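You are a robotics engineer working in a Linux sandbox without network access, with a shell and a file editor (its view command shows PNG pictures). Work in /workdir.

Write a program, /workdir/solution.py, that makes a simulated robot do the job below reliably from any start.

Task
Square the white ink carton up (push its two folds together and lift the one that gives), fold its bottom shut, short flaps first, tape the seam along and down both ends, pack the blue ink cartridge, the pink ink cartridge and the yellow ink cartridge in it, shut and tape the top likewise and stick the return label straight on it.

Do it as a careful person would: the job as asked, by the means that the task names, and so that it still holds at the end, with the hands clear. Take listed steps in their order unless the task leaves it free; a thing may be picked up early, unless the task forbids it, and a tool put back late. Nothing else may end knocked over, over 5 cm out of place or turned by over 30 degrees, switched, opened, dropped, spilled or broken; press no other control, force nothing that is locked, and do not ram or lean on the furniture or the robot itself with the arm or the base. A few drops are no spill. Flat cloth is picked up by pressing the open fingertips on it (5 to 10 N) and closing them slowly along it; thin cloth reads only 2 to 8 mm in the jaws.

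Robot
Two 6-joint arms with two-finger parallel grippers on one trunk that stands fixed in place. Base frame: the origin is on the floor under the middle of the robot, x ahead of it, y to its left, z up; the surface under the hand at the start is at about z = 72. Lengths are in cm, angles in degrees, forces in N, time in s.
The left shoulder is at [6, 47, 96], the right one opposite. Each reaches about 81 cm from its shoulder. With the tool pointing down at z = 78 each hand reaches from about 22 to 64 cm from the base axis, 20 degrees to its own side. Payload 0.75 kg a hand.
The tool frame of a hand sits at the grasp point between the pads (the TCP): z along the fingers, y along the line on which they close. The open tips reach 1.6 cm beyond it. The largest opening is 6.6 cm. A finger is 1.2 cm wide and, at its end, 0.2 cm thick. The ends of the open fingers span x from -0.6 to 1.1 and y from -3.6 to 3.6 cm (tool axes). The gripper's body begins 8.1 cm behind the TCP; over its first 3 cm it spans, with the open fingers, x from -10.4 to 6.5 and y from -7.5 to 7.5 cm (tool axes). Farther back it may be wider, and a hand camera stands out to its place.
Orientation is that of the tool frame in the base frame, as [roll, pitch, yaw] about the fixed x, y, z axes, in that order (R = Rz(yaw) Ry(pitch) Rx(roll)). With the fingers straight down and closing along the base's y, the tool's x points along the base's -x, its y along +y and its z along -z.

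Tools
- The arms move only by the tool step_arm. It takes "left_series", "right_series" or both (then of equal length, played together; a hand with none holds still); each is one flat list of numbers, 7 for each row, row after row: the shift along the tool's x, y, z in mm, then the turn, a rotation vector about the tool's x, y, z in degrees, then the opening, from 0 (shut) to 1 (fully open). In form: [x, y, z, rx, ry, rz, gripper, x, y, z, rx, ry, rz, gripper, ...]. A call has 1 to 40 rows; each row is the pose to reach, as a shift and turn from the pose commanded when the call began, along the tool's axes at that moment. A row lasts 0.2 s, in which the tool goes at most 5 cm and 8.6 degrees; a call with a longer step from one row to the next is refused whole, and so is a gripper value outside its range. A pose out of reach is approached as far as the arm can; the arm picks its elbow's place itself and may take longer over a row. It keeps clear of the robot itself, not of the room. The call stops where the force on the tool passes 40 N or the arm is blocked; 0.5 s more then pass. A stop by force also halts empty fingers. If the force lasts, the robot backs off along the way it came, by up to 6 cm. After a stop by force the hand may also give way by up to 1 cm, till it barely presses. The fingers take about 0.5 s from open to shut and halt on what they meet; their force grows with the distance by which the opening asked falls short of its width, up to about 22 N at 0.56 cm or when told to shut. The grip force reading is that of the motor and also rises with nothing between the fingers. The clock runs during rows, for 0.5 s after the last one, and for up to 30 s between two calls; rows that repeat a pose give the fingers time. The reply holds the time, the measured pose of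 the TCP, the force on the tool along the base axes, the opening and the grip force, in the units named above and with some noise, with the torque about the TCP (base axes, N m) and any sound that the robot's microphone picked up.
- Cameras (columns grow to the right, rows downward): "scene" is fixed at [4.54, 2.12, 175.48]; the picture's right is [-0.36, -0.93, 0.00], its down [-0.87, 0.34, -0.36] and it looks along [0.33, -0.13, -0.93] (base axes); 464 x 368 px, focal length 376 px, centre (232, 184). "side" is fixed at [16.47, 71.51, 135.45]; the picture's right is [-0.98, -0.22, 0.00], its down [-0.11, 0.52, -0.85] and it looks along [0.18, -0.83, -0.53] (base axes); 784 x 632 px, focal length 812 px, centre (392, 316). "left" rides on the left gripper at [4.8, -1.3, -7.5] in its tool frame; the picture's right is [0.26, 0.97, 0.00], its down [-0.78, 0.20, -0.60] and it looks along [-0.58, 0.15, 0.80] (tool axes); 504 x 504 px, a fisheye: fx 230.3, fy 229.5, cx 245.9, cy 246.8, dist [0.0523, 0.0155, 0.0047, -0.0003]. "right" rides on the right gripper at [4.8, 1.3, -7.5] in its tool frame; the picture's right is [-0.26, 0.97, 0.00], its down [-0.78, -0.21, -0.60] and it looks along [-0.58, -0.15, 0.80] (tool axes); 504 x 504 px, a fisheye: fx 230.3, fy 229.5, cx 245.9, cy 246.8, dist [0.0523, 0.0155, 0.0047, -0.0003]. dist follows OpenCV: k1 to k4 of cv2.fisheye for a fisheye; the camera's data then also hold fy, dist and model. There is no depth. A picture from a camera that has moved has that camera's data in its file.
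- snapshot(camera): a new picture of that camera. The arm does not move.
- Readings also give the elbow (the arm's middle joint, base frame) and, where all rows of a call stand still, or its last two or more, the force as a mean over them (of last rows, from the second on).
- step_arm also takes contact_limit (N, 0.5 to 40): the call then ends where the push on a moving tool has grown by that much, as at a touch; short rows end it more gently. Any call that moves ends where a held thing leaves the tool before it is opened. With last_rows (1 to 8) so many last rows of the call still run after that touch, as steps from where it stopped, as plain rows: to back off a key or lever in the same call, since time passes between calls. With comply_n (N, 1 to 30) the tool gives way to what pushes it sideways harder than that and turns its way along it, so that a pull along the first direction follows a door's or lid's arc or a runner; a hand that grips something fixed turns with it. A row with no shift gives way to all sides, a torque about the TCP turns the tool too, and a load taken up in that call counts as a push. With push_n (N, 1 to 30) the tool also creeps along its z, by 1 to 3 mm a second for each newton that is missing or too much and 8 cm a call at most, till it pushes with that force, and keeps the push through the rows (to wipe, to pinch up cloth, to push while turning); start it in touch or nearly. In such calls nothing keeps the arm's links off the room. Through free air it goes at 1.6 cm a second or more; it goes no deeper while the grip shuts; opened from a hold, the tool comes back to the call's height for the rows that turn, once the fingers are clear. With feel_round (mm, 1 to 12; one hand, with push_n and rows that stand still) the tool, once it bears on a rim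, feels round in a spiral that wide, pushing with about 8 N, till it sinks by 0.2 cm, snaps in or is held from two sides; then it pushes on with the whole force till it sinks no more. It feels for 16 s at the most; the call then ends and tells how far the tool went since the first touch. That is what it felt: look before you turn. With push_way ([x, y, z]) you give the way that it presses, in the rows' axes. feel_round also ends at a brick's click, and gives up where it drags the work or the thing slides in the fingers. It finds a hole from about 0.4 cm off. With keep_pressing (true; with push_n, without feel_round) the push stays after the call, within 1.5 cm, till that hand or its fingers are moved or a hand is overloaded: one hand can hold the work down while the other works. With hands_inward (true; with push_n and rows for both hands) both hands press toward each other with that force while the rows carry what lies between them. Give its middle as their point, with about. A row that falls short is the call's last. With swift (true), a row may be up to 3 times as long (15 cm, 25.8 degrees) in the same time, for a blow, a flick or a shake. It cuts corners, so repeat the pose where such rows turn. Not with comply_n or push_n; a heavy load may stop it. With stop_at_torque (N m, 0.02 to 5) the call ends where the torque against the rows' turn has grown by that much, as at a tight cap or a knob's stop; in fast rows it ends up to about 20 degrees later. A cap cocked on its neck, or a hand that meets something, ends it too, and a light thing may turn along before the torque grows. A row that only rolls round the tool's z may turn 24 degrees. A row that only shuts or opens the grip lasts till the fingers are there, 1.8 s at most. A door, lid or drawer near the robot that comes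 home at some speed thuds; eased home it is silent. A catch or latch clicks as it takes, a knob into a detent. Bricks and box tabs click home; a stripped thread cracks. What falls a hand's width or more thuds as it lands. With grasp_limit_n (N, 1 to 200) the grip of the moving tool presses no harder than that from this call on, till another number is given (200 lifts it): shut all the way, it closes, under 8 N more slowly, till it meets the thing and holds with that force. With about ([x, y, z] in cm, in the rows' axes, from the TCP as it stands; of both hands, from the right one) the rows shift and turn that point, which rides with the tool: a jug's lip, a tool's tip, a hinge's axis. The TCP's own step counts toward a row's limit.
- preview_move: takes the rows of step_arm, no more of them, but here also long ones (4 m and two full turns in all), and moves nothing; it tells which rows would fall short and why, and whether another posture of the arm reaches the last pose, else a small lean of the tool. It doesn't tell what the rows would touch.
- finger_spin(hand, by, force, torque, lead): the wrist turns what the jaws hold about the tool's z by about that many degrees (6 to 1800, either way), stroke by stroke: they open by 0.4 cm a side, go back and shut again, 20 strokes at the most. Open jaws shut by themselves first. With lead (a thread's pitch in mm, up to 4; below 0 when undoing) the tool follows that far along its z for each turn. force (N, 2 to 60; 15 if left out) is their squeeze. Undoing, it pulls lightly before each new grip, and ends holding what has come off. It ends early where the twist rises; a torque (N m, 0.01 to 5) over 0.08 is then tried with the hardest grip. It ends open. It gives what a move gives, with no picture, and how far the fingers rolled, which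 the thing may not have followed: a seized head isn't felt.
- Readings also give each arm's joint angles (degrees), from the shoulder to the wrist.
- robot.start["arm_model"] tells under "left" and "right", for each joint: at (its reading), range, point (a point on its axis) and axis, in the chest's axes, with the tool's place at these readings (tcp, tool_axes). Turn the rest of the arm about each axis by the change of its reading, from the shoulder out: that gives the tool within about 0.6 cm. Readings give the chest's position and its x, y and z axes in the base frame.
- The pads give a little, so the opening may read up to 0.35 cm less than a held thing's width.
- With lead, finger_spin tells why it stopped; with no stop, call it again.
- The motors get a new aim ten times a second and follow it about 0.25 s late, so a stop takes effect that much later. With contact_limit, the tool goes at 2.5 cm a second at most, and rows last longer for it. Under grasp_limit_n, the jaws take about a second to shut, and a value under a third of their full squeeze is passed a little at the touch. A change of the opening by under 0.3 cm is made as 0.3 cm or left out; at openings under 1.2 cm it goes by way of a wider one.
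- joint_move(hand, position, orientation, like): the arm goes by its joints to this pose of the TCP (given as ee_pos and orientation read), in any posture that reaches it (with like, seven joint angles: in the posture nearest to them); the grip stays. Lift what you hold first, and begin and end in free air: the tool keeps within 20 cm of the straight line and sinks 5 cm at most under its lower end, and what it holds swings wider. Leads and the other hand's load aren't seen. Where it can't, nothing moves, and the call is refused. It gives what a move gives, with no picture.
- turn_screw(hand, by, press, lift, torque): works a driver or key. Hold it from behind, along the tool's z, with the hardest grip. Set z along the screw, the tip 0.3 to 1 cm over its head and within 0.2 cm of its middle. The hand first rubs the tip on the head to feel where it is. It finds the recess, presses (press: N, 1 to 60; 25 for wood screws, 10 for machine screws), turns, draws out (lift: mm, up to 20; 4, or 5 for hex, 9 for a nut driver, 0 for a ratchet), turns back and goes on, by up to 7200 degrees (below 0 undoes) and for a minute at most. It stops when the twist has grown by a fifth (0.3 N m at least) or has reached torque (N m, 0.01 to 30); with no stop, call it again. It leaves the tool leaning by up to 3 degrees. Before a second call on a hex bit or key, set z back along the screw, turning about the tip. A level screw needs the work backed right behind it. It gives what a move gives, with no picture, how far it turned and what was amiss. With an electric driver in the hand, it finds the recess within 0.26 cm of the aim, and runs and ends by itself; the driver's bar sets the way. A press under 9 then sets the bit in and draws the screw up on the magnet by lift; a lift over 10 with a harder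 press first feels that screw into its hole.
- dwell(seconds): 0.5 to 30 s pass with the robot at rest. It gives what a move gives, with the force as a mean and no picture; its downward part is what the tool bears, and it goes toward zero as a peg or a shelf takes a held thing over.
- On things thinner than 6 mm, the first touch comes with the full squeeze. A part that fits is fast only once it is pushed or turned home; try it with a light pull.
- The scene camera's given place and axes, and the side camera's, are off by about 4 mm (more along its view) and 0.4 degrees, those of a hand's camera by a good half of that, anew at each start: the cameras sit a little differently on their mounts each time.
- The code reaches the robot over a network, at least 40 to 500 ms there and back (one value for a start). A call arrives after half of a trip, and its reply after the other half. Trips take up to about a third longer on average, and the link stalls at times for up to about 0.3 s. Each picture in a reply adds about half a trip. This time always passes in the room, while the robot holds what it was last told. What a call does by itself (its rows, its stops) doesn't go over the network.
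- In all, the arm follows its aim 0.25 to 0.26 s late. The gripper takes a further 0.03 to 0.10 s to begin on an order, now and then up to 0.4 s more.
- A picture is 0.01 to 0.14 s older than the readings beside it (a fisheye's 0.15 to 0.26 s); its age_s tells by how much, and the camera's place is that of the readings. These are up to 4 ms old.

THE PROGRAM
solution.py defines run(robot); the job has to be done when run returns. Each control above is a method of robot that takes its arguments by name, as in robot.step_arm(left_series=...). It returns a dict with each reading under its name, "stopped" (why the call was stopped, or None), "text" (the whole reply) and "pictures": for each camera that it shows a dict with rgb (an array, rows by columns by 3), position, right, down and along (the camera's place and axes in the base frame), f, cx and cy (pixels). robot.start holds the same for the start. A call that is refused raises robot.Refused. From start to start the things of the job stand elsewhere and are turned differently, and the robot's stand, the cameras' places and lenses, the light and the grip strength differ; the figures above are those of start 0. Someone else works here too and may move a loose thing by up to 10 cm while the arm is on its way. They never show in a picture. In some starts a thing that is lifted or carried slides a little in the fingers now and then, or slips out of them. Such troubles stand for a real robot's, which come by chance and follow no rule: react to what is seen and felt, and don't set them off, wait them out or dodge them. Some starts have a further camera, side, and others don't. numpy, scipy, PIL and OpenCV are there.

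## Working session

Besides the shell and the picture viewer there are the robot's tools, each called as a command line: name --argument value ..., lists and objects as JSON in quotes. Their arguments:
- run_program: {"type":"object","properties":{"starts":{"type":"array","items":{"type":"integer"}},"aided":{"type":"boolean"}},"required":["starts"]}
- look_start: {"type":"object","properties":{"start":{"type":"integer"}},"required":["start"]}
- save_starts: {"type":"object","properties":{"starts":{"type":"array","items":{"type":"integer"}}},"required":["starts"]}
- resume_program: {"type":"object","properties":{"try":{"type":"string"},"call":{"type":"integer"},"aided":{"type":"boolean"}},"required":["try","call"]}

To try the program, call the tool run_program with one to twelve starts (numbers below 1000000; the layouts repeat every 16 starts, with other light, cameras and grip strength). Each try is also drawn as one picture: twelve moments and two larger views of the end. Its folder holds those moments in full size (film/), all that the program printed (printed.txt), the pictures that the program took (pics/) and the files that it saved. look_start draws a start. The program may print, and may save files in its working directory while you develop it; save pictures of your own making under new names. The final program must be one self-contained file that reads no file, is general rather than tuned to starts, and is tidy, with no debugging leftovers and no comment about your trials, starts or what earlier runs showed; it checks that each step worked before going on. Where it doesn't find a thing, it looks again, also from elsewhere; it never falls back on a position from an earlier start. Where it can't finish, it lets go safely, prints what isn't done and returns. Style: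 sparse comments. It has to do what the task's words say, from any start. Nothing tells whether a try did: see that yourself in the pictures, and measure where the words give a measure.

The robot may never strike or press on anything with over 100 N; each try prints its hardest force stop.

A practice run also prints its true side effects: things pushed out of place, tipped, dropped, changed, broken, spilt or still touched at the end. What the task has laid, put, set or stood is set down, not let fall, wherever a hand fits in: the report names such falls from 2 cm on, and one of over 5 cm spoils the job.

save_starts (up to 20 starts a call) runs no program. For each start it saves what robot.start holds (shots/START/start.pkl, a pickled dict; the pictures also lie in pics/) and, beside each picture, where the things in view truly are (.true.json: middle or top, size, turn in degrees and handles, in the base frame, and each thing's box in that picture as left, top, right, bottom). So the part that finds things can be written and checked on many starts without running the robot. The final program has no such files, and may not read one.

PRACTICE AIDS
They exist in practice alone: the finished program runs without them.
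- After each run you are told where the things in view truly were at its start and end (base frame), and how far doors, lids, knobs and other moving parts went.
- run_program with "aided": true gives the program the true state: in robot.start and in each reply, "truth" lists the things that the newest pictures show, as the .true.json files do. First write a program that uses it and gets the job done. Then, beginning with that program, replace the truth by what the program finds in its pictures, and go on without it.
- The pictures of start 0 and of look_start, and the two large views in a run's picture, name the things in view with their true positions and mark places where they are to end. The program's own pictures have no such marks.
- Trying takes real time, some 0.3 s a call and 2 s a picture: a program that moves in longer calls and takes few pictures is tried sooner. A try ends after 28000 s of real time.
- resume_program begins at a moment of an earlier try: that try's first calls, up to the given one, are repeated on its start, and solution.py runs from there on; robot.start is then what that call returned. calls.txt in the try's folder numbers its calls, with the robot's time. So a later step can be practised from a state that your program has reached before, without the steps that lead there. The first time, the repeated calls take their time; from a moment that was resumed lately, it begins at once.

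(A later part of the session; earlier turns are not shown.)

View /workdir/v/sides0.png

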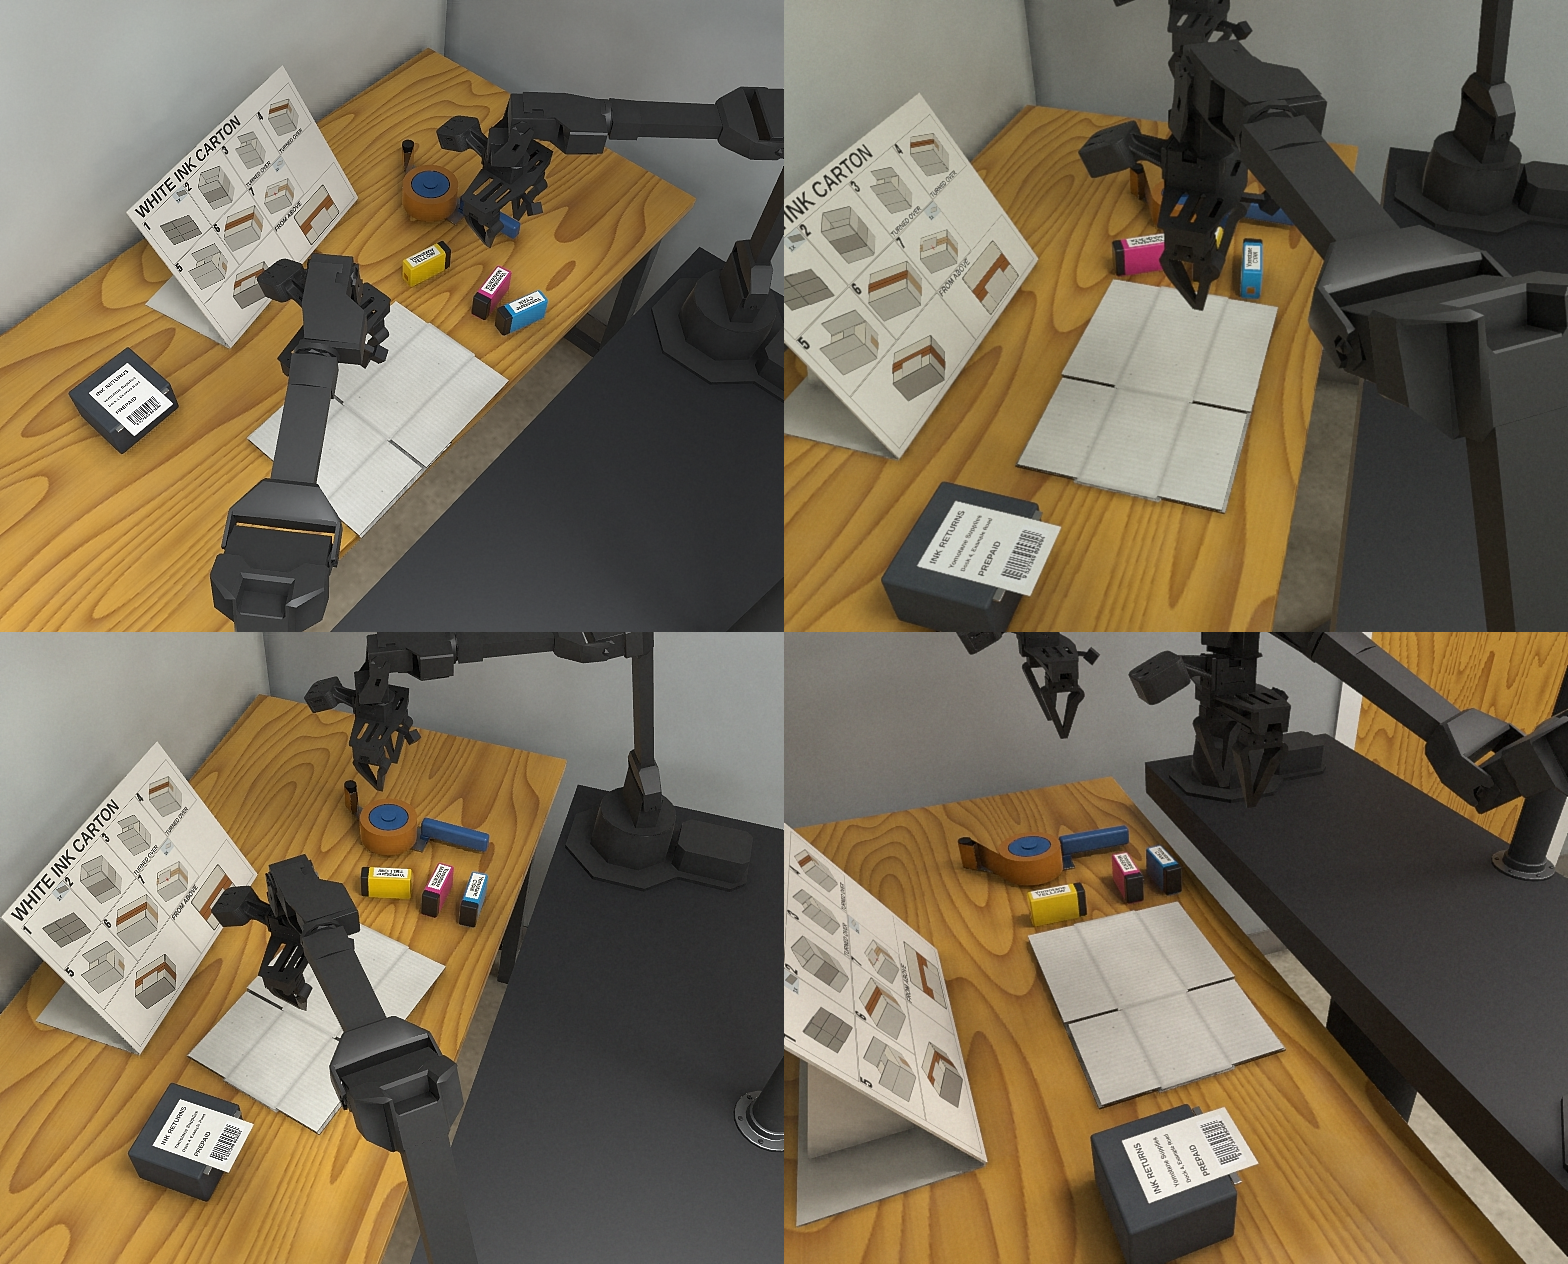

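```bash
cd /workdir; python3 - <<'E'
import cv2,json,numpy as np,pickle
# rectify the card from several views
for s in (7,10,5,13):
    im=cv2.imread(f'shots/{s}/pics/000_scene.png'); 
ims=[cv2.imread(f'shots/{s}/pics/000_left.png') for s in (3,10,13,6)]
cv2.imwrite('v/l.png',np.vstack([np.hstack(ims[:2]),np.hstack(ims[2:])]))
E
python3 - <<'E'
import json,glob
for s in (0,8):
  T={}
  for f in glob.glob(f'/workdir/shots/{s}/pics/*.true.json'):
    for t in json.load(open(f))['things']: T[t['name']]=t
  for n,t in T.items(): t.pop('box',None); print(t)
E
```

```text
{'name': 'white ink carton', 'centre': [37.8, 0.0, 72.2], 'size': [22.0, 10.1, 0.4], 'yaw': -90.0, 'tilt': 0, 'foot_top_z': [72.0, 72.3]}
{'name': 'blue ink cartridge', 'centre': [24.3, -34.0, 74.6], 'size': [3.0, 9.0, 5.2], 'yaw': 3.0, 'tilt': 0, 'foot_top_z': [72.0, 77.2]}
{'name': 'white ink carton inside', 'top': [33.3, 0.0, 79.8], 'size': [20.8, 13.8], 'yaw': -90.0}
{'name': 'pink ink cartridge', 'centre': [45.3, -34.6, 74.6], 'size': [3.0, 9.0, 5.2], 'yaw': -123.0, 'tilt': 0, 'foot_top_z': [72.0, 77.2]}
{'name': 'yellow ink cartridge', 'centre': [35.0, -33.7, 74.6], 'size': [3.0, 9.0, 5.2], 'yaw': 21.0, 'tilt': 0, 'foot_top_z': [72.0, 77.2]}
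{'name': 'return label', 'centre': [45.3, 25.5, 79.5], 'size': [7.6, 11.4, 0.0], 'yaw': -90.0, 'tilt': 0, 'foot_top_z': [79.4, 79.6]}
{'name': 'white ink carton left wall', 'centre': [37.8, 3.5, 72.8], 'moves': 'turns', 'axis': [-1.0, 0.0, 0.0], 'pivot': [37.8, -4.0, 72.9], 'now': 2.0, 'shut_open': [90.0, 0.0]}
{'name': 'white ink carton left bottom flap', 'centre': [29.3, 3.5, 72.8], 'handles': [[26.3, 1.1, 72.9]], 'moves': 'turns', 'axis': [0.0, -1.0, 0.03], 'pivot': [33.1, 3.5, 72.8], 'now': 0.0, 'shut_open': [90.0, 0.0]}
{'name': 'white ink carton front bottom flap', 'centre': [28.9, 0.0, 72.2], 'handles': [[25.9, 3.6, 72.2]], 'moves': 'turns', 'axis': [0.0, 1.0, 0.0], 'pivot': [32.7, 0.0, 72.2], 'now': 0.0, 'shut_open': [90.0, 0.0]}
{'name': 'white ink carton left top flap', 'centre': [46.3, 3.5, 72.8], 'handles': [[49.3, 3.5, 72.8]], 'moves': 'turns', 'axis': [0.0, 1.0, -0.03], 'pivot': [42.5, 3.5, 72.8], 'now': 0.0, 'shut_open': [90.0, 0.0]}
{'name': 'blue tape gun', 'centre': [41.2, -47.3, 74.9], 'size': [30.7, 12.5, 5.8], 'yaw': -2.0, 'tilt': 0, 'foot_top_z': [72.0, 77.8], 'handles': [[31.7, -48.7, 74.9]]}
{'name': 'white ink carton front top flap', 'centre': [46.7, 0.0, 72.2], 'handles': [[49.7, 0.0, 72.2]], 'moves': 'turns', 'axis': [0.0, -1.0, 0.0], 'pivot': [42.9, 0.0, 72.2], 'now': 0.0, 'shut_open': [90.0, 0.0]}
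{'name': 'white ink carton right bottom flap', 'centre': [29.3, -18.5, 72.4], 'handles': [[26.3, -16.1, 72.4]], 'moves': 'turns', 'axis': [0.0, 1.0, -0.03], 'pivot': [33.1, -18.5, 72.4], 'now': -0.0, 'shut_open': [90.0, 0.0]}
{'name': 'white ink carton back wall', 'centre': [37.8, -15.0, 73.1], 'moves': 'turns', 'axis': [-1.0, 0.0, 0.0], 'pivot': [37.8, -26.0, 72.9], 'now': 178.0, 'shut_open': [90.0, 0.0]}
{'name': 'white ink carton back bottom flap', 'centre': [28.9, -15.0, 73.1], 'handles': [[25.9, -18.6, 73.1]], 'moves': 'turns', 'axis': [0.0, -1.0, 0.0], 'pivot': [32.7, -15.0, 73.1], 'now': 0.0, 'shut_open': [90.0, 0.0]}
{'name': 'label feeder', 'centre': [47.9, 25.5, 75.7], 'size': [12.0, 11.8, 7.5], 'yaw': -90.0, 'tilt': 0, 'foot_top_z': [72.0, 79.5]}
{'name': 'white ink carton', 'centre': [49.0, 1.9, 72.2], 'size': [22.0, 10.1, 0.4], 'yaw': -111.0, 'tilt': 0, 'foot_top_z': [72.0, 72.3]}
{'name': 'blue ink cartridge', 'centre': [35.5, -33.0, 74.6], 'size': [3.0, 9.0, 5.2], 'yaw': 2.0, 'tilt': 0, 'foot_top_z': [72.0, 77.2]}
{'name': 'white ink carton inside', 'top': [44.8, 3.5, 79.8], 'size': [20.8, 13.8], 'yaw': -111.0}
{'name': 'pink ink cartridge', 'centre': [43.1, -36.2, 74.6], 'size': [3.0, 9.0, 5.2], 'yaw': -5.0, 'tilt': 0, 'foot_top_z': [72.0, 77.2]}
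{'name': 'yellow ink cartridge', 'centre': [58.0, -30.7, 74.6], 'size': [3.0, 9.0, 5.2], 'yaw': -140.0, 'tilt': 0, 'foot_top_z': [72.0, 77.2]}
{'name': 'return label', 'centre': [66.9, 25.2, 79.5], 'size': [7.6, 11.4, 0.0], 'yaw': -93.0, 'tilt': 0, 'foot_top_z': [79.4, 79.6]}
{'name': 'white ink carton right wall', 'centre': [42.3, -15.3, 72.4], 'moves': 'turns', 'axis': [-0.93, 0.36, 0.0], 'pivot': [45.0, -8.3, 72.3], 'now': 2.0, 'shut_open': [90.0, 0.0]}
{'name': 'white ink carton right bottom flap', 'centre': [34.4, -12.2, 72.4], 'handles': [[32.5, -8.9, 72.4]], 'moves': 'turns', 'axis': [0.36, 0.93, -0.03], 'pivot': [37.9, -13.6, 72.4], 'now': -0.0, 'shut_open': [90.0, 0.0]}
{'name': 'white ink carton back wall', 'centre': [43.5, -12.0, 73.1], 'moves': 'turns', 'axis': [-0.93, 0.36, 0.0], 'pivot': [39.5, -22.3, 72.9], 'now': 178.0, 'shut_open': [90.0, 0.0]}
{'name': 'white ink carton back bottom flap', 'centre': [35.3, -8.8, 73.1], 'handles': [[31.2, -11.1, 73.1]], 'moves': 'turns', 'axis': [-0.36, -0.93, 0.0], 'pivot': [38.8, -10.2, 73.1], 'now': 0.0, 'shut_open': [90.0, 0.0]}
{'name': 'white ink carton back top flap', 'centre': [51.8, -15.3, 73.1], 'handles': [[54.6, -16.4, 73.1]], 'moves': 'turns', 'axis': [0.36, 0.93, 0.0], 'pivot': [48.3, -13.9, 73.1], 'now': 0.0, 'shut_open': [90.0, 0.0]}
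{'name': 'white ink carton left bottom flap', 'centre': [42.4, 8.3, 72.8], 'handles': [[38.7, 7.1, 72.9]], 'moves': 'turns', 'axis': [-0.36, -0.93, 0.03], 'pivot': [45.9, 6.9, 72.8], 'now': 0.0, 'shut_open': [90.0, 0.0]}
{'name': 'white ink carton front bottom flap', 'centre': [40.7, 5.2, 72.2], 'handles': [[39.2, 9.6, 72.2]], 'moves': 'turns', 'axis': [0.36, 0.93, 0.0], 'pivot': [44.3, 3.8, 72.2], 'now': 0.0, 'shut_open': [90.0, 0.0]}
{'name': 'blue tape gun', 'centre': [50.2, -51.5, 74.9], 'size': [30.7, 12.5, 5.8], 'yaw': 11.0, 'tilt': 0, 'foot_top_z': [72.0, 77.8], 'handles': [[41.3, -55.0, 74.9]]}
{'name': 'white ink carton left wall', 'centre': [50.3, 5.2, 72.8], 'moves': 'turns', 'axis': [-0.93, 0.36, 0.0], 'pivot': [47.5, -1.8, 72.9], 'now': 2.0, 'shut_open': [90.0, 0.0]}
{'name': 'white ink carton left top flap', 'centre': [58.2, 2.1, 72.8], 'handles': [[61.0, 1.0, 72.8]], 'moves': 'turns', 'axis': [0.36, 0.93, -0.03], 'pivot': [54.6, 3.5, 72.8], 'now': 0.0, 'shut_open': [90.0, 0.0]}
```

View /workdir/v/l.png

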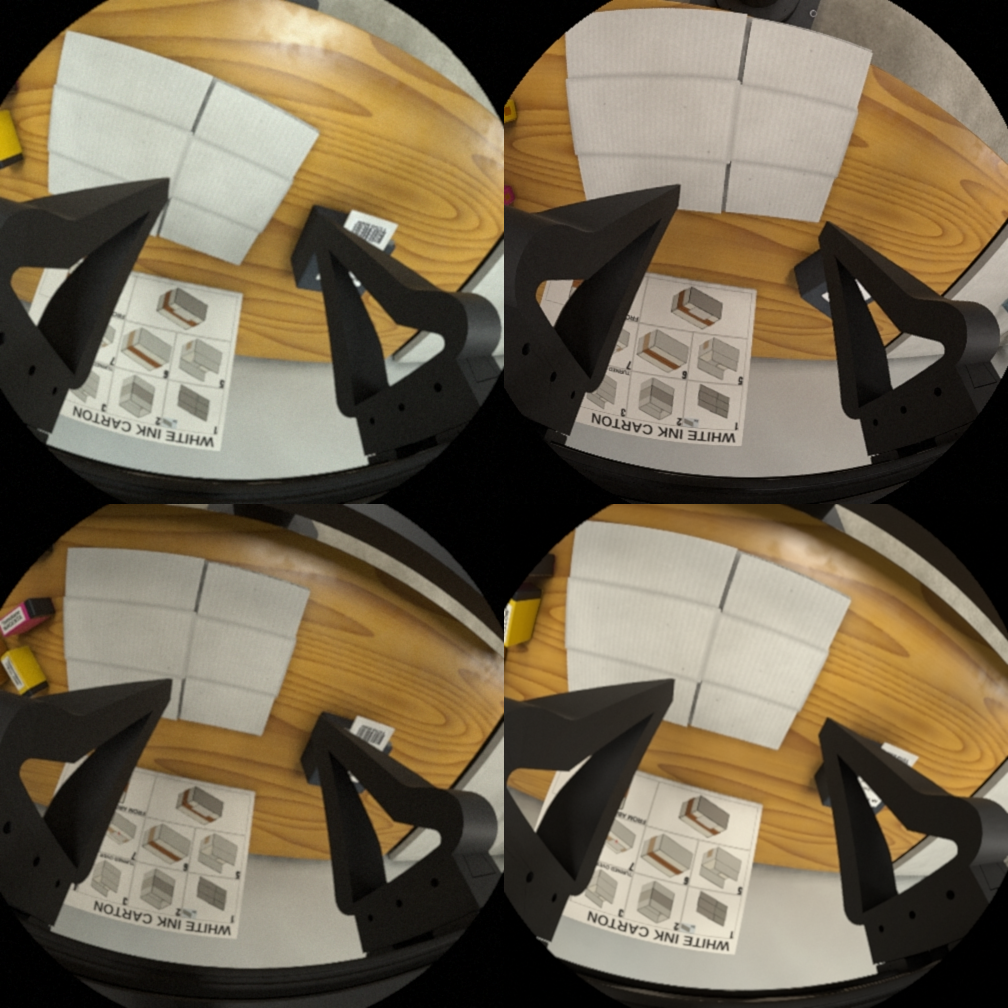

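```bash
mkdir -p /workdir/dev; cd /workdir; cat > dev/base0.py <<'E'
import math, time, os, sys, pickle
import numpy as np, cv2
from scipy.spatial.transform import Rotation as Rot

def pose(p, R):
    T = np.eye(4); T[:3, :3] = R; T[:3, 3] = p
    return T
def unit(v):
    v = np.asarray(v, float); return v / np.linalg.norm(v)
def frame(z, x):
    z = unit(z); x = unit(np.asarray(x, float) - z * np.dot(x, z))
    return np.column_stack([x, np.cross(z, x), z])
def read_pose(r, h):
    return pose(r[h + '_ee_pos'], Rot.from_euler('xyz', r[h + '_orientation'], degrees=True).as_matrix())
def look_R(cam_dir, x_hint):
    return frame(cam_dir, x_hint)
def jm(robot, h, p, R, **k):
    try:
        r = robot.joint_move(hand=h, position=[float(v) for v in p], orientation=[float(v) for v in Rot.from_matrix(R).as_euler('xyz', degrees=True)], **k)
        print('JM', h, p, np.round(Rot.from_matrix(R).as_euler('xyz', degrees=True), 1), r[h + '_ee_pos'], r[h + '_orientation'], r[h+'_joint angles'], r[h+'_force'], r['time_s'], r['stopped'])
        return r
    except robot.Refused as e:
        print('refused', e)
E
cat dev/base0.py > solution.py; cat >> solution.py <<'E'
def run(robot):
    print(os.getcwd(), os.listdir('.'))
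    print([a for a in dir(robot) if not a.startswith('_')])
    print(robot.start.keys())
    r = robot.preview_move(left_series=[10,0,0,0,0,0,1]); print(r)
    r = robot.preview_move(left_series=[-900,0,0,0,0,0,1]); print(r)
    r = robot.step_arm(left_series=[0,20,-20,0,0,0,1]); print(r['text'], r['pictures'].keys(), r.keys())
    r = robot.dwell(seconds=1); print(r['text'])
    # card
    r=jm(robot, 'left', [44, 8, 98], frame([0.3,-0.3,-1],[-1,0,0]))
    print(r['text'])
    robot.snapshot(camera='left')
    jm(robot, 'right', [44, -20, 95], frame([0.7,0.5,-0.3],[0,0,1]))
    robot.snapshot(camera='right')
    jm(robot, 'right', [50, -12, 95], frame([0.8,0.4,-0.0],[0,0,1]))
    robot.snapshot(camera='right')
    jm(robot, 'right', [52, -47, 86], frame([0.3,0,-1],[1,0,0]))
    robot.snapshot(camera='right')
    jm(robot, 'right', [45, -47, 83], frame([0.3,0,-1],[-1,0,0]))
    robot.snapshot(camera='right')
    jm(robot, 'right', [50, -50, 81], frame([0.0,0,-1],[-1,0,0]))
    robot.snapshot(camera='right')
    jm(robot, 'right', [50, -57, 80], frame([0.0,0.5,-1],[0,-1,0]))
    robot.snapshot(camera='right')
    jm(robot, 'left', [38, 26, 86], frame([0.3,0,-1],[-1,0,0]))
    robot.snapshot(camera='left')
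    robot.snapshot(camera='scene')
    robot.snapshot(camera='side')
E
```

```text
(no output)
```

run_program --starts '[0]' --aided true

```text
start 0: the program ran to its end; ended at 22 s after 22 calls; force stops 0; side effects: none; picture: runs/002_start0/film.png
truly, at the start (base frame, cm): white ink carton middle [37.8, 0.0, 72.2], turned -90.0 degrees; blue ink cartridge middle [24.3, -34.0, 74.6], turned 3.0 degrees; white ink carton inside top [33.3, 0.0, 79.8], turned -90.0 degrees; pink ink cartridge middle [45.3, -34.6, 74.6], turned -123.0 degrees; yellow ink cartridge middle [35.0, -33.7, 74.6], turned 21.0 degrees; return label middle [45.3, 25.5, 79.5], turned -90.0 degrees; white ink carton left wall middle [37.8, 3.5, 72.8], turned to 2.0 degrees (shut 90.0, open 0.0); white ink carton left bottom flap middle [29.3, 3.5, 72.8], turned to 0.0 degrees (shut 90.0, open 0.0); white ink carton front bottom flap middle [28.9, 0.0, 72.2], turned to 0.0 degrees (shut 90.0, open 0.0); white ink carton left top flap middle [46.3, 3.5, 72.8], turned to 0.0 degrees (shut 90.0, open 0.0); blue tape gun middle [41.2, -47.3, 74.9], turned -2.0 degrees; white ink carton front top flap middle [46.7, 0.0, 72.2], turned to 0.0 degrees (shut 90.0, open 0.0); white ink carton right bottom flap middle [29.3, -18.5, 72.4], turned to -0.0 degrees (shut 90.0, open 0.0); white ink carton back wall middle [37.8, -15.0, 73.1], turned to 178.0 degrees (shut 90.0, open 0.0); white ink carton back bottom flap middle [28.9, -15.0, 73.1], turned to 0.0 degrees (shut 90.0, open 0.0); label feeder middle [47.9, 25.5, 75.7], turned -90.0 degrees
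truly, at the end (base frame, cm): white ink carton middle [37.8, 0.0, 72.2], turned -90.0 degrees; blue ink cartridge middle [24.3, -34.0, 74.6], turned 3.0 degrees; white ink carton inside top [33.3, 0.0, 79.8], turned -90.0 degrees; pink ink cartridge middle [45.3, -34.6, 74.6], turned -123.0 degrees; yellow ink cartridge middle [35.0, -33.7, 74.6], turned 21.0 degrees; return label middle [45.3, 25.5, 79.5], turned -90.0 degrees; blue tape gun middle [41.2, -47.3, 74.9], turned -2.0 degrees; label feeder middle [47.9, 25.5, 75.7], turned -90.0 degrees; white ink carton left wall middle [37.8, 3.5, 72.8], turned to 2.0 degrees (shut 90.0, open 0.0); white ink carton left bottom flap middle [29.3, 3.5, 72.8], turned to 0.0 degrees (shut 90.0, open 0.0); white ink carton left top flap middle [46.3, 3.5, 72.8], turned to 0.0 degrees (shut 90.0, open 0.0); white ink carton front bottom flap middle [28.9, 0.0, 72.2], turned to 0.0 degrees (shut 90.0, open 0.0); white ink carton front top flap middle [46.7, 0.0, 72.2], turned to 0.0 degrees (shut 90.0, open 0.0); white ink carton back top flap middle [46.7, -15.0, 73.1], turned to 0.0 degrees (shut 90.0, open 0.0); white ink carton back wall middle [37.8, -15.0, 73.1], turned to 178.0 degrees (shut 90.0, open 0.0); white ink carton back bottom flap middle [28.9, -15.0, 73.1], turned to 0.0 degrees (shut 90.0, open 0.0)
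truly, parts that move: white ink carton left wall turns from 90 (shut) to 0 (open) degrees: 2 at the start, 2 to 2 on the way, 2 at the end; white ink carton left bottom flap turns from 90 (shut) to 0 (open) degrees: 0 at the start, 0 to 0 on the way, 0 at the end; white ink carton front bottom flap turns from 90 (shut) to 0 (open) degrees: 0 at the start, 0 to 0 on the way, 0 at the end; white ink carton left top flap turns from 90 (shut) to 0 (open) degrees: 0 at the start, 0 to 0 on the way, 0 at the end; white ink carton front top flap turns from 90 (shut) to 0 (open) degrees: 0 at the start, 0 to 0 on the way, 0 at the end; white ink carton right bottom flap turns from 90 (shut) to 0 (open) degrees: -0 at the start, -0 to -0 on the way, -0 at the end; white ink carton back wall turns from 90 (shut) to 0 (open) degrees: 178 at the start, 178 to 178 on the way, 178 at the end; white ink carton back bottom flap turns from 90 (shut) to 0 (open) degrees: 0 at the start, 0 to 0 on the way, 0 at the end
 0.07]
left_ft_torque: [-0.11, -0.07, 0.01]
left_opening: 6.59
left_grip_force: 0.1
left_joint angles: [53.9, 30.0, 0.0, 60.9, 0.1, 91.0, 54.0]
left_elbow: [17.89, 30.7, 119.0]
right_ee_pos: [33.93, -33.28, 97.53]
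right_orientation: [-179.8, -0.5, -180.0]
right_force: [-0.7, -0.4, -1.2]
right_mean force: [-0.96, -0.3, -0.97]
right_ft_torque: [0.04, -0.09, 0.0]
right_opening: 6.59
right_grip_force: 0.2
right_joint angles: [26.1, -6.2, 0.0, 113.5, 0.1, 73.3, 26.0]
right_elbow: [8.4, -45.81, 126.5]
chest position: [-0.02, 0.0, 96.0]
chest axes: [[1.0, 0.0, 0.0], [0.0, 1.0, 0.0], [0.0, 0.0, 1.0]]
JM left [44, 8, 98] [-162.7   15.3 -175.3] [43.85, 7.94, 95.5] [-165.0, 13.3, -175.8] [46.0, 25.4, 0.0, 76.6, -0.4, 58.1, 48.6] [5.5, -7.1, 0.6] 4.8 None
time_s: 4.8
left_ee_pos: [43.85, 7.94, 95.5]
left_orientation: [-165.0, 13.3, -175.8]
left_force: [5.5, -7.1, 0.6]
left_ft_torque: [0.09, 0.06, 0.01]
left_opening: 6.59
left_grip_force: 0.2
left_joint angles: [46.0, 25.4, 0.0, 76.6, -0.4, 58.1, 48.6]
left_elbow: [18.71, 33.9, 120.5]
right_ee_pos: [33.94, -33.28, 97.54]
right_orientation: [-179.8, -0.5, -180.0]
right_force: [-1.2, -0.6, -0.7]
right_ft_torque: [0.01, -0.07, -0.01]
right_opening: 6.59
right_grip_force: 0.0
right_joint angles: [26.1, -6.2, 0.0, 113.5, 0.1, 73.3, 26.0]
right_elbow: [8.4, -45.81, 126.5]
chest position: [-0.02, 0.0, 96.0]
chest axes: [[1.0, 0.0, 0.0], [0.0, 1.0, 0.0], [0.0, 0.0, 1.0]]
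refused it found no way there; nothing moved
JM right [50, -12, 95] [-153.4  -90.     0. ] [50.09, -12.08, 94.67] [152.3, -89.1, 54.4] [44.7, 28.7, 0.0, 116.1, 21.9, -56.1, 167.1] [1.6, 0.9, 2.3] 9.3 None
refused it found no way there; nothing moved
JM right [45, -47, 83] [180.   16.7 180. ] [44.7, -46.87, 81.77] [179.7, 15.2, 179.9] [0.1, 15.0, 0.0, 123.3, 0.5, 26.6, -0.4] [5.5, 0.2, -3.5] 13.4 None
JM right [50, -50, 81] [180.   0. 180.] [49.46, -49.82, 80.52] [179.9, -0.7, -179.8] [-3.7, 30.0, 0.0, 98.0, 0.0, 52.7, -3.9] [-5.3, 0.8, 0.7] 15.2 None
JM right [50, -57, 80] [180.   26.6 -90. ] [49.5, -56.77, 79.38] [178.8, 26.6, -90.4] [-23.1, 39.6, 0.0, 87.4, 26.0, 67.3, -126.3] [-6.6, 2.7, 1.2] 18.1 None
JM left [38, 26, 86] [180.   16.7 180. ] [37.64, 26.02, 84.75] [178.8, 14.9, 179.6] [38.8, 11.5, 0.0, 120.7, -16.6, 37.9, 50.7] [4.5, -4.0, -1.1] 20.4 None
```

```bash
cd /workdir; ls runs/002_start0 runs/002_start0/*/; head -c 5000 runs/002_start0/printed.txt; cat runs/002_start0/calls.txt | cut -c1-200
```

```text
runs/002_start0:
calls.txt
film
film.png
pics
printed.txt
solution.py

runs/002_start0/film/:
00_0s.png
01_5s.png
02_5s.png
03_10s.png
04_10s.png
05_15s.png
06_15s.png
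07_20s.png
08_20s.png
09_21s.png
10_21s.png
11_22s.png

runs/002_start0/pics/:
000_left.json
000_left.png
000_right.json
000_right.png
000_scene.json
000_scene.png
000_side.json
000_side.png
006_left.json
006_left.png
009_right.json
009_right.png
011_right.json
011_right.png
013_right.json
013_right.png
016_right.json
016_right.png
019_right.json
019_right.png
021_right.json
021_right.png
024_left.json
024_left.png
025_scene.json
025_scene.png
026_side.json
026_side.png
/workdir/runs/002_start0 ['.link', 'solution.py', 'printed.txt', 'pics']
['Refused', 'start']
dict_keys(['stopped', 'text', 'time_s', 'left_ee_pos', 'left_orientation', 'left_force', 'left_ft_torque', 'left_opening', 'left_grip_force', 'left_joint angles', 'left_elbow', 'right_ee_pos', 'right_orientation', 'right_force', 'right_ft_torque', 'right_opening', 'right_grip_force', 'right_joint angles', 'right_elbow', 'chest position', 'chest axes', 'truth', 'pictures', 'arm_model'])
{'stopped': None, 'text': 'every row is in reach', 'every row is in reach': '', 'truth': [{'name': 'white ink carton', 'centre': [37.8, 0.0, 72.2], 'size': [22.0, 10.1, 0.4], 'yaw': -90.0, 'tilt': 0, 'foot_top_z': [72.0, 72.3]}, {'name': 'blue ink cartridge', 'centre': [24.3, -34.0, 74.6], 'size': [3.0, 9.0, 5.2], 'yaw': 3.0, 'tilt': 0, 'foot_top_z': [72.0, 77.2]}, {'name': 'white ink carton inside', 'top': [33.3, 0.0, 79.8], 'size': [20.8, 13.8], 'yaw': -90.0}, {'name': 'pink ink cartridge', 'centre': [45.3, -34.6, 74.6], 'size': [3.0, 9.0, 5.2], 'yaw': -123.0, 'tilt': 0, 'foot_top_z': [72.0, 77.2]}, {'name': 'yellow ink cartridge', 'centre': [35.0, -33.7, 74.6], 'size': [3.0, 9.0, 5.2], 'yaw': 21.0, 'tilt': 0, 'foot_top_z': [72.0, 77.2]}, {'name': 'return label', 'centre': [45.3, 25.5, 79.5], 'size': [7.6, 11.4, 0.0], 'yaw': -90.0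, 'tilt': 0, 'foot_top_z': [79.4, 79.6]}, {'name': 'white ink carton left wall', 'centre': [37.8, 3.5, 72.8], 'moves': 'turns', 'axis': [-1.0, 0.0, 0.0], 'pivot': [37.8, -4.0, 72.9], 'now': 2.0, 'shut_open': [90.0, 0.0]}, {'name': 'white ink carton left bottom flap', 'centre': [29.3, 3.5, 72.8], 'handles': [[26.3, 1.1, 72.9]], 'moves': 'turns', 'axis': [0.0, -1.0, 0.03], 'pivot': [33.1, 3.5, 72.8], 'now': 0.0, 'shut_open': [90.0, 0.0]}, {'name': 'white ink carton front bottom flap', 'centre': [28.9, 0.0, 72.2], 'handles': [[25.9, 3.6, 72.2]], 'moves': 'turns', 'axis': [0.0, 1.0, 0.0], 'pivot': [32.7, 0.0, 72.2], 'now': 0.0, 'shut_open': [90.0, 0.0]}, {'name': 'white ink carton left top flap', 'centre': [46.3, 3.5, 72.8], 'handles': [[49.3, 3.5, 72.8]], 'moves': 'turns', 'axis': [0.0, 1.0, -0.03], 'pivot': [42.5, 3.5, 72.8], 'now': 0.0, 'shut_open': [90.0, 0.0]}, {'name': 'blue tape gun', 'centre': [41.2, -47.3, 74.9], 'size': [30.7, 12.5, 5.8], 'yaw': -2.0, 'tilt': 0, 'foot_top_z': [72.0, 77.8], 'handles': [[31.7, -48.7, 74.9]]}, {'name': 'white ink carton front top flap', 'centre': [46.7, 0.0, 72.2], 'handles': [[49.7, 0.0, 72.2]], 'moves': 'turns', 'axis': [0.0, -1.0, 0.0], 'pivot': [42.9, 0.0, 72.2], 'now': 0.0, 'shut_open': [90.0, 0.0]}, {'name': 'white ink carton right bottom flap', 'centre': [29.3, -18.5, 72.4], 'handles': [[26.3, -16.1, 72.4]], 'moves': 'turns', 'axis': [0.0, 1.0, -0.03], 'pivot': [33.1, -18.5, 72.4], 'now': -0.0, 'shut_open': [90.0, 0.0]}, {'name': 'white ink carton back wall', 'centre': [37.8, -15.0, 73.1], 'moves': 'turns', 'axis': [-1.0, 0.0, 0.0], 'pivot': [37.8, -26.0, 72.9], 'now': 178.0, 'shut_open': [90.0, 0.0]}, {'name': 'white ink carton back bottom flap', 'centre': [28.9, -15.0, 73.1], 'handles': [[25.9, -18.6, 73.1]], 'moves': 'turns',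 'axis': [0.0, -1.0, 0.0], 'pivot': [32.7, -15.0, 73.1], 'now': 0.0, 'shut_open': [90.0, 0.0]}, {'name': 'label feeder', 'centre': [47.9, 25.5, 75.7], 'size': [12.0, 11.8, 7.5], 'yaw': -90.0, 'tilt': 0, 'foot_top_z': [72.0, 79.5]}], 'pictures': {}}
{'stopped': None, 'text': 'left hand would fall short: row 1 (row 1: the arm is stretched; short by 81.3 cm and 0.0 degrees; no clear posture reaches the last pose from here)', 'left hand would fall short': 'row 1 (row 1: the arm is stretched; short by 81.3 cm and 0.0 degrees; no clear posture reaches the last pose from here)', 'truth': [{'name': 'white ink carton', 'centre': [37.8, 0.0, 72.2], 'size': [22.0, 10.1, 0.4], 'yaw': -90.0, 'tilt': 0, 'foot_top_z': [72.0, 72.3]}, {'name': 'blue ink cartridge', 'centre': [24.3, -34.0, 74.6], 'size': [3.0, 9.0, 5.2], 'yaw': 3.0, 'tilt': 0, 'foot_top_z': [72.0, 77.2]}, {'name': 'white ink carton inside', 'top': [33.3, 0.0, 79.8], 'size': [20.8, 13.8], 'yaw': -90.0}, {'name': 'pink ink cartridge', 'centre': [45.3, -34.6, 74.6], 'size': [3.0, 9.0, 5.2], 'yaw': -123.0, 'tilt': 0, 'foot_top_z': [72.0, 77.2]}, {'name': 'yellow ink cartridge', 'centre': [35.0, -33.7, 74.6], 'size': [3.0, 9.0, 5.2], 'yaw': 21.0, 'tilt': 0, 'foot_top_z': [72.0, 77.2]}, {'name': 'return label', 'centre': [45.3, 25.5, 79.5], 'size': [7.6, 11.4, 0.0], 'yaw': -90.0, 'tilt': 0, 'foot_top_z': [79.4, 79.6]}, {'name': 'white ink carton left wall', 'centre': [37.8, 3.5, 72.8], 'moves': 'turns', 'axis': [-1.0, 0.0, 0.0], 'pivot': [37.8, -4.0, 72.9], 'now': 2.0, 'shut_open': [90.0, 0.0]}, {'name': 'white ink carton left bottom flap', 'centre': [29.3, 3.5, 72.8], 'handles': [[26.3, 1.1, 72.9]], 'moves': 'turns', 'axis': [0.0, -1.0, 0.03], 'pivot': [33.1, 3.5, 72.8], 'now': 0.0, 'shut_open': [90.0, 0.0]}, {'name': 'white ink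 carton front bottom flap', 'centre': [28.9, 0.0, 72.2], 'handles': 1 0.2 s preview_move
2 0.4 s preview_move
3 1.5 s step_arm
4 3.2 s dwell
5 4.8 s joint_move
6 5.1 s snapshot
7 5.7 s snapshot
8 9.3 s joint_move
9 9.6 s snapshot
10 10.2 s snapshot
11 13.4 s joint_move
12 13.7 s snapshot
13 15.2 s joint_move
14 15.5 s snapshot
15 18.1 s joint_move
16 18.4 s snapshot
17 20.4 s joint_move
18 20.6 s snapshot
19 21.0 s snapshot
20 21.3 s snapshot
```

View /workdir/runs/002_start0/film.png

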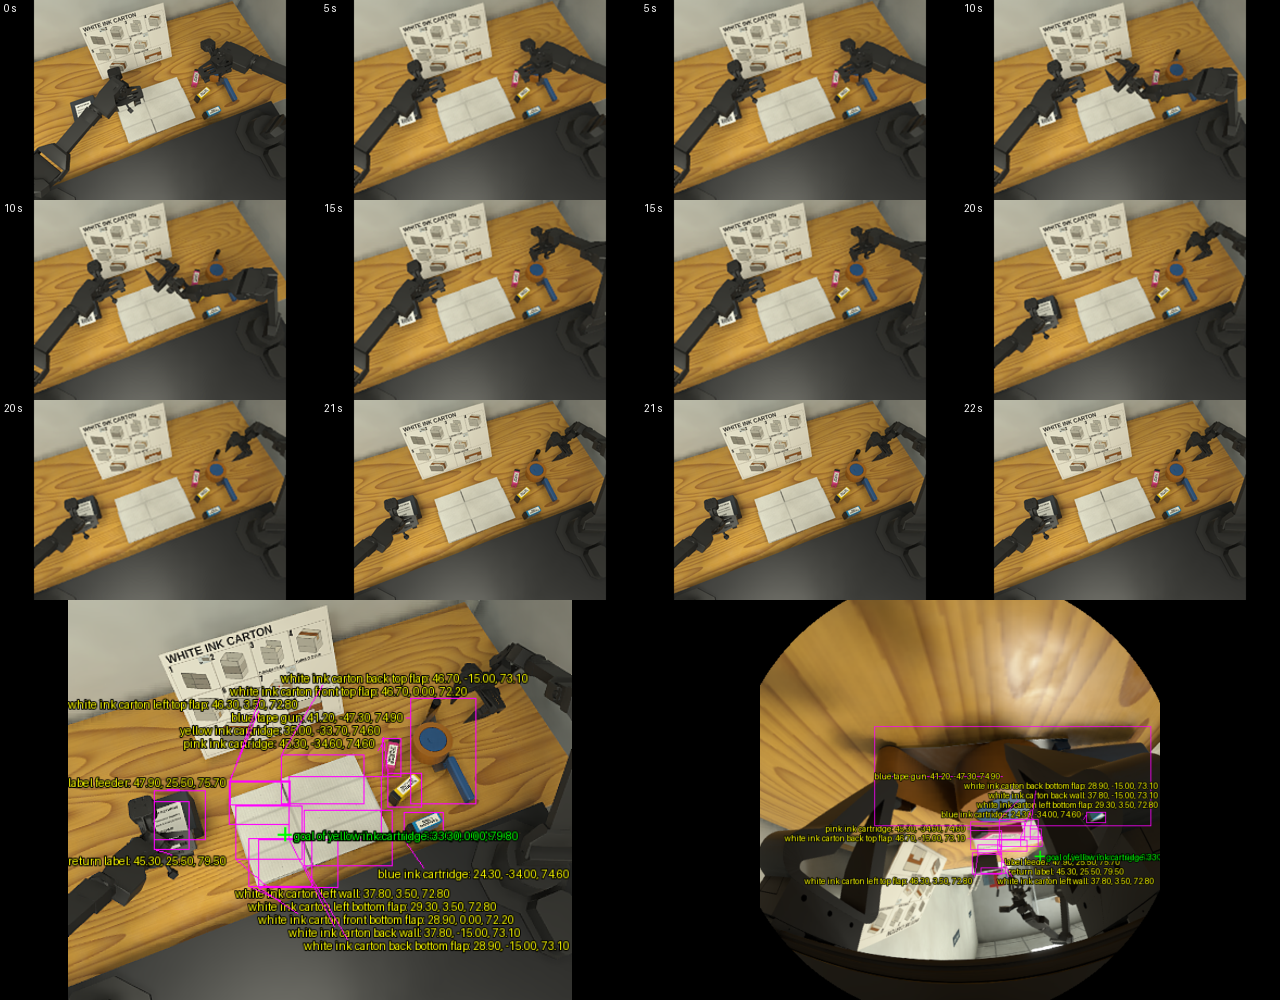

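```bash
cd /workdir; cat > dev/sheet.py <<'E'
import sys,glob,os,cv2,numpy as np
# usage: sheet.py out cols scale files...
out,cols,h=sys.argv[1],int(sys.argv[2]),int(sys.argv[3])
fs=sys.argv[4:]
ims=[]
for f in fs:
    im=cv2.imread(f); s=h/im.shape[0]
    im=cv2.resize(im,None,fx=s,fy=s,interpolation=cv2.INTER_CUBIC if s>1 else cv2.INTER_AREA)
    cv2.putText(im,os.path.basename(f)[:-4],(3,14),0,0.5,(0,255,255),1)
    ims.append(im)
w=max(i.shape[1] for i in ims); hh=max(i.shape[0] for i in ims)
rows=(len(ims)+cols-1)//cols
W=np.zeros((rows*hh,cols*w,3),np.uint8)
for k,i in enumerate(ims): W[k//cols*hh:k//cols*hh+i.shape[0],k%cols*w:k%cols*w+i.shape[1]]=i
cv2.imwrite(out,W)
E
python3 dev/sheet.py v/a.png 3 640 runs/002_start0/pics/{006_left,011_right,016_right,019_right,021_right,024_left}.png; grep -v "^{" runs/002_start0/printed.txt | head -40 | cut -c1-200; cat runs/002_start0/calls.txt | wc
```

```text
/workdir/runs/002_start0 ['.link', 'solution.py', 'printed.txt', 'pics']
['Refused', 'start']
dict_keys(['stopped', 'text', 'time_s', 'left_ee_pos', 'left_orientation', 'left_force', 'left_ft_torque', 'left_opening', 'left_grip_force', 'left_joint angles', 'left_elbow', 'right_ee_pos', 'right_
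time_s: 1.5
left_ee_pos: [35.13, 6.86, 98.56]
left_orientation: [178.8, -1.1, -179.9]
left_force: [4.9, -7.8, 2.2]
left_ft_torque: [-0.13, -0.13, 0.02]
left_opening: 6.59
left_grip_force: 0.0
left_joint angles: [53.9, 30.1, 0.0, 60.8, 0.2, 90.8, 54.0]
left_elbow: [17.89, 30.7, 119.0]
right_ee_pos: [33.93, -33.29, 97.52]
right_orientation: [-179.8, -0.6, -180.0]
right_force: [-0.5, 0.4, -0.5]
right_ft_torque: [0.05, -0.11, -0.01]
right_opening: 6.59
right_grip_force: 0.0
right_joint angles: [26.1, -6.2, 0.0, 113.6, 0.1, 73.2, 26.0]
right_elbow: [8.4, -45.81, 126.5]
left joints allow a turn about the tool's z of: [220.0, -120.0]
chest position: [-0.02, 0.0, 96.0]
chest axes: [[1.0, 0.0, 0.0], [0.0, 1.0, 0.0], [0.0, 0.0, 1.0]] dict_keys([]) dict_keys(['stopped', 'text', 'time_s', 'left_ee_pos', 'left_orientation', 'left_force', 'left_ft_torque', 'left_opening',
time_s: 3.2
left_ee_pos: [35.08, 6.96, 98.56]
left_orientation: [178.6, -1.2, -179.9]
left_force: [4.3, -6.3, 0.6]
left_mean force: [4.39, -5.85, 0.07]
left_ft_torque: [-0.11, -0.07, 0.01]
left_opening: 6.59
left_grip_force: 0.1
left_joint angles: [53.9, 30.0, 0.0, 60.9, 0.1, 91.0, 54.0]
left_elbow: [17.89, 30.7, 119.0]
right_ee_pos: [33.93, -33.28, 97.53]
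right_orientation: [-179.8, -0.5, -180.0]
right_force: [-0.7, -0.4, -1.2]
right_mean force: [-0.96, -0.3, -0.97]
right_ft_torque: [0.04, -0.09, 0.0]
right_opening: 6.59
right_grip_force: 0.2
     20      80     379
```

View /workdir/v/a.png

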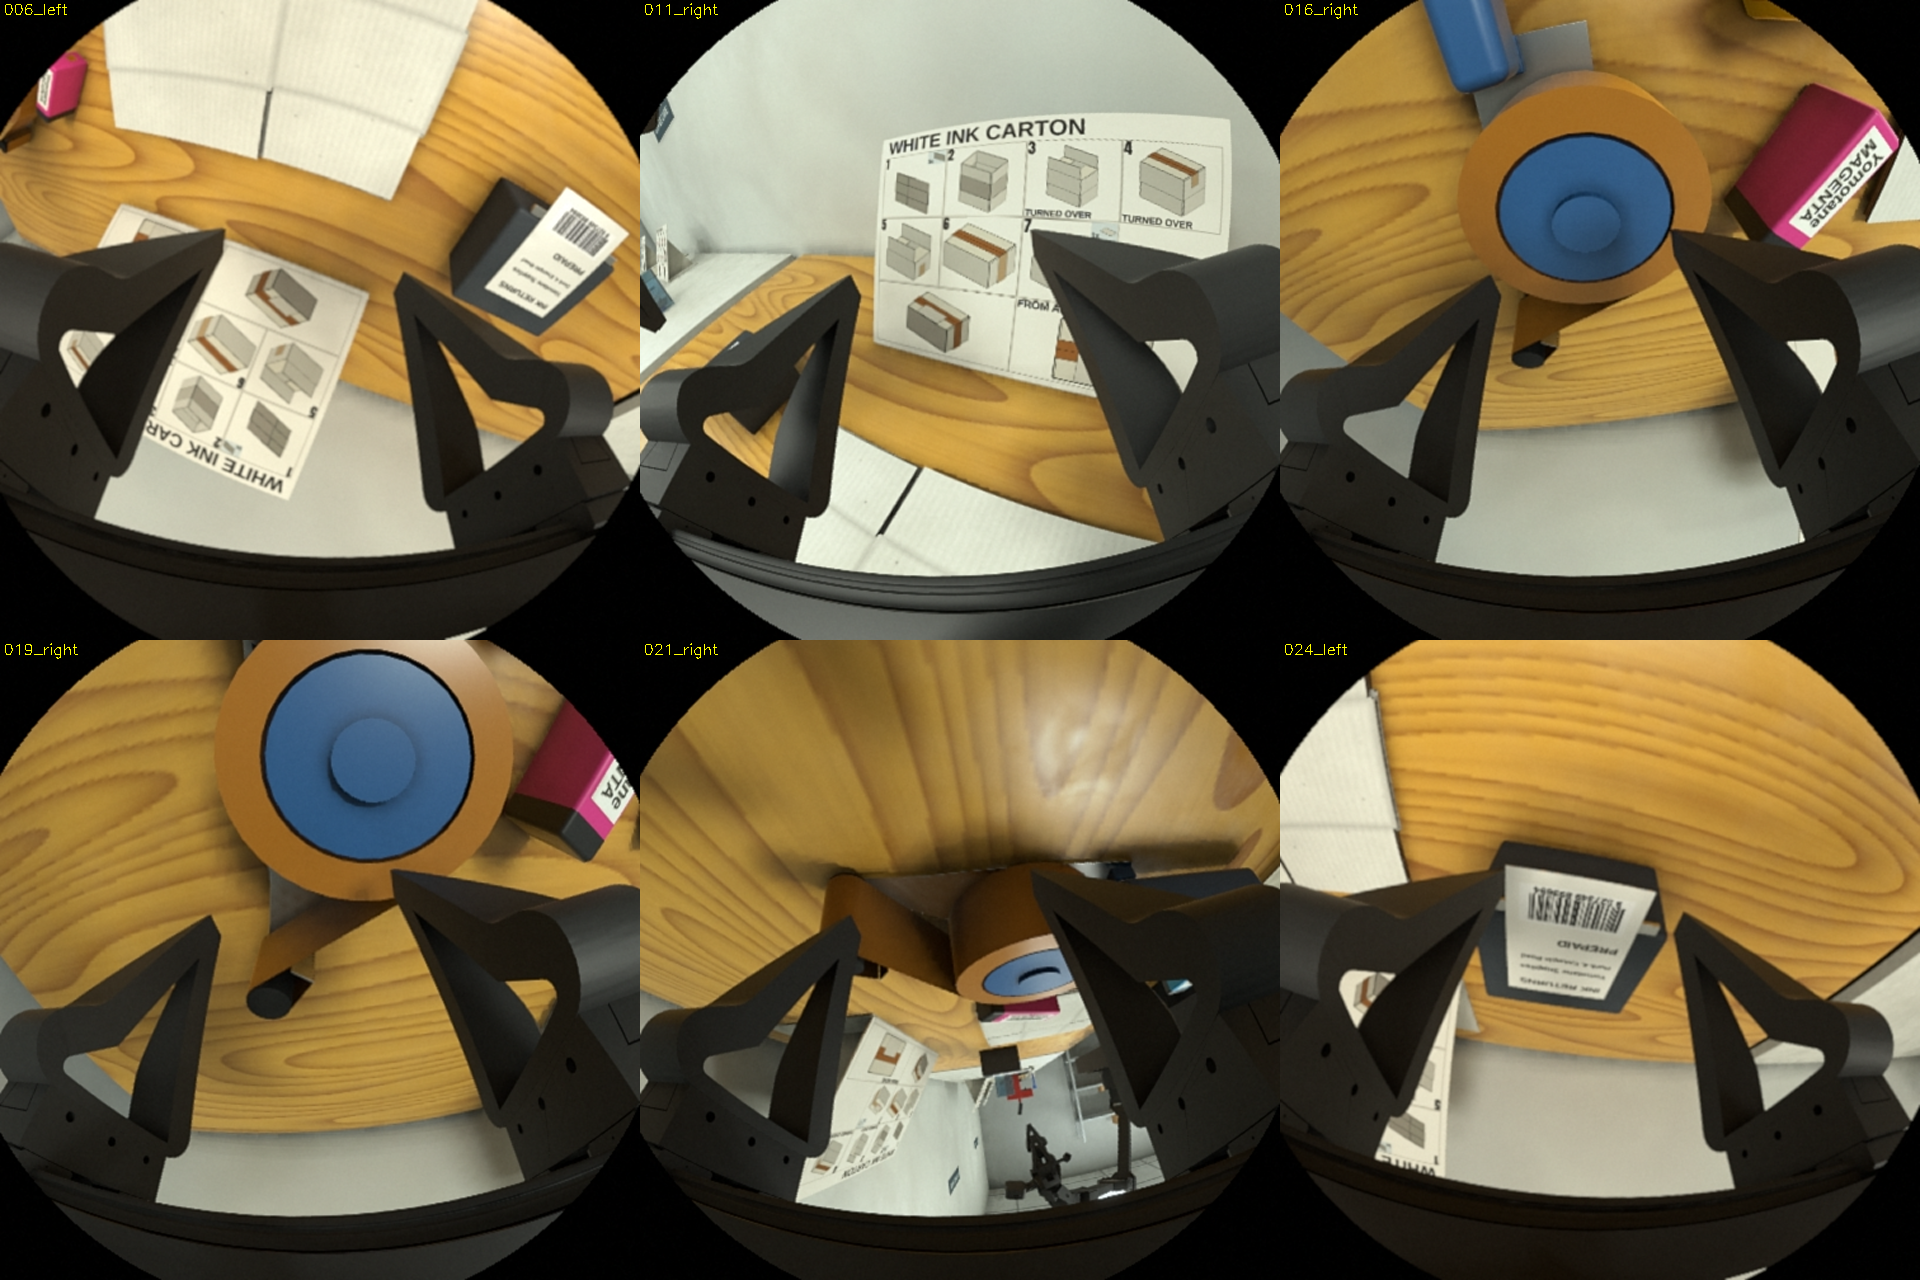

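```bash
cd /workdir; python3 - <<'E'
import cv2,json,numpy as np
def cam(f):
    c=json.load(open(f+'.json')); return c,cv2.imread(f+'.png')
c,im=cam('shots/7/pics/000_side')
ims=[cv2.imread(f'shots/{s}/pics/000_side.png') for s in (0,8,11,14,15,13)]
cv2.imwrite('v/a.png',np.vstack([np.hstack(ims[:2]),np.hstack(ims[2:4]),np.hstack(ims[4:])]))
E
```

```text
(no output)
```

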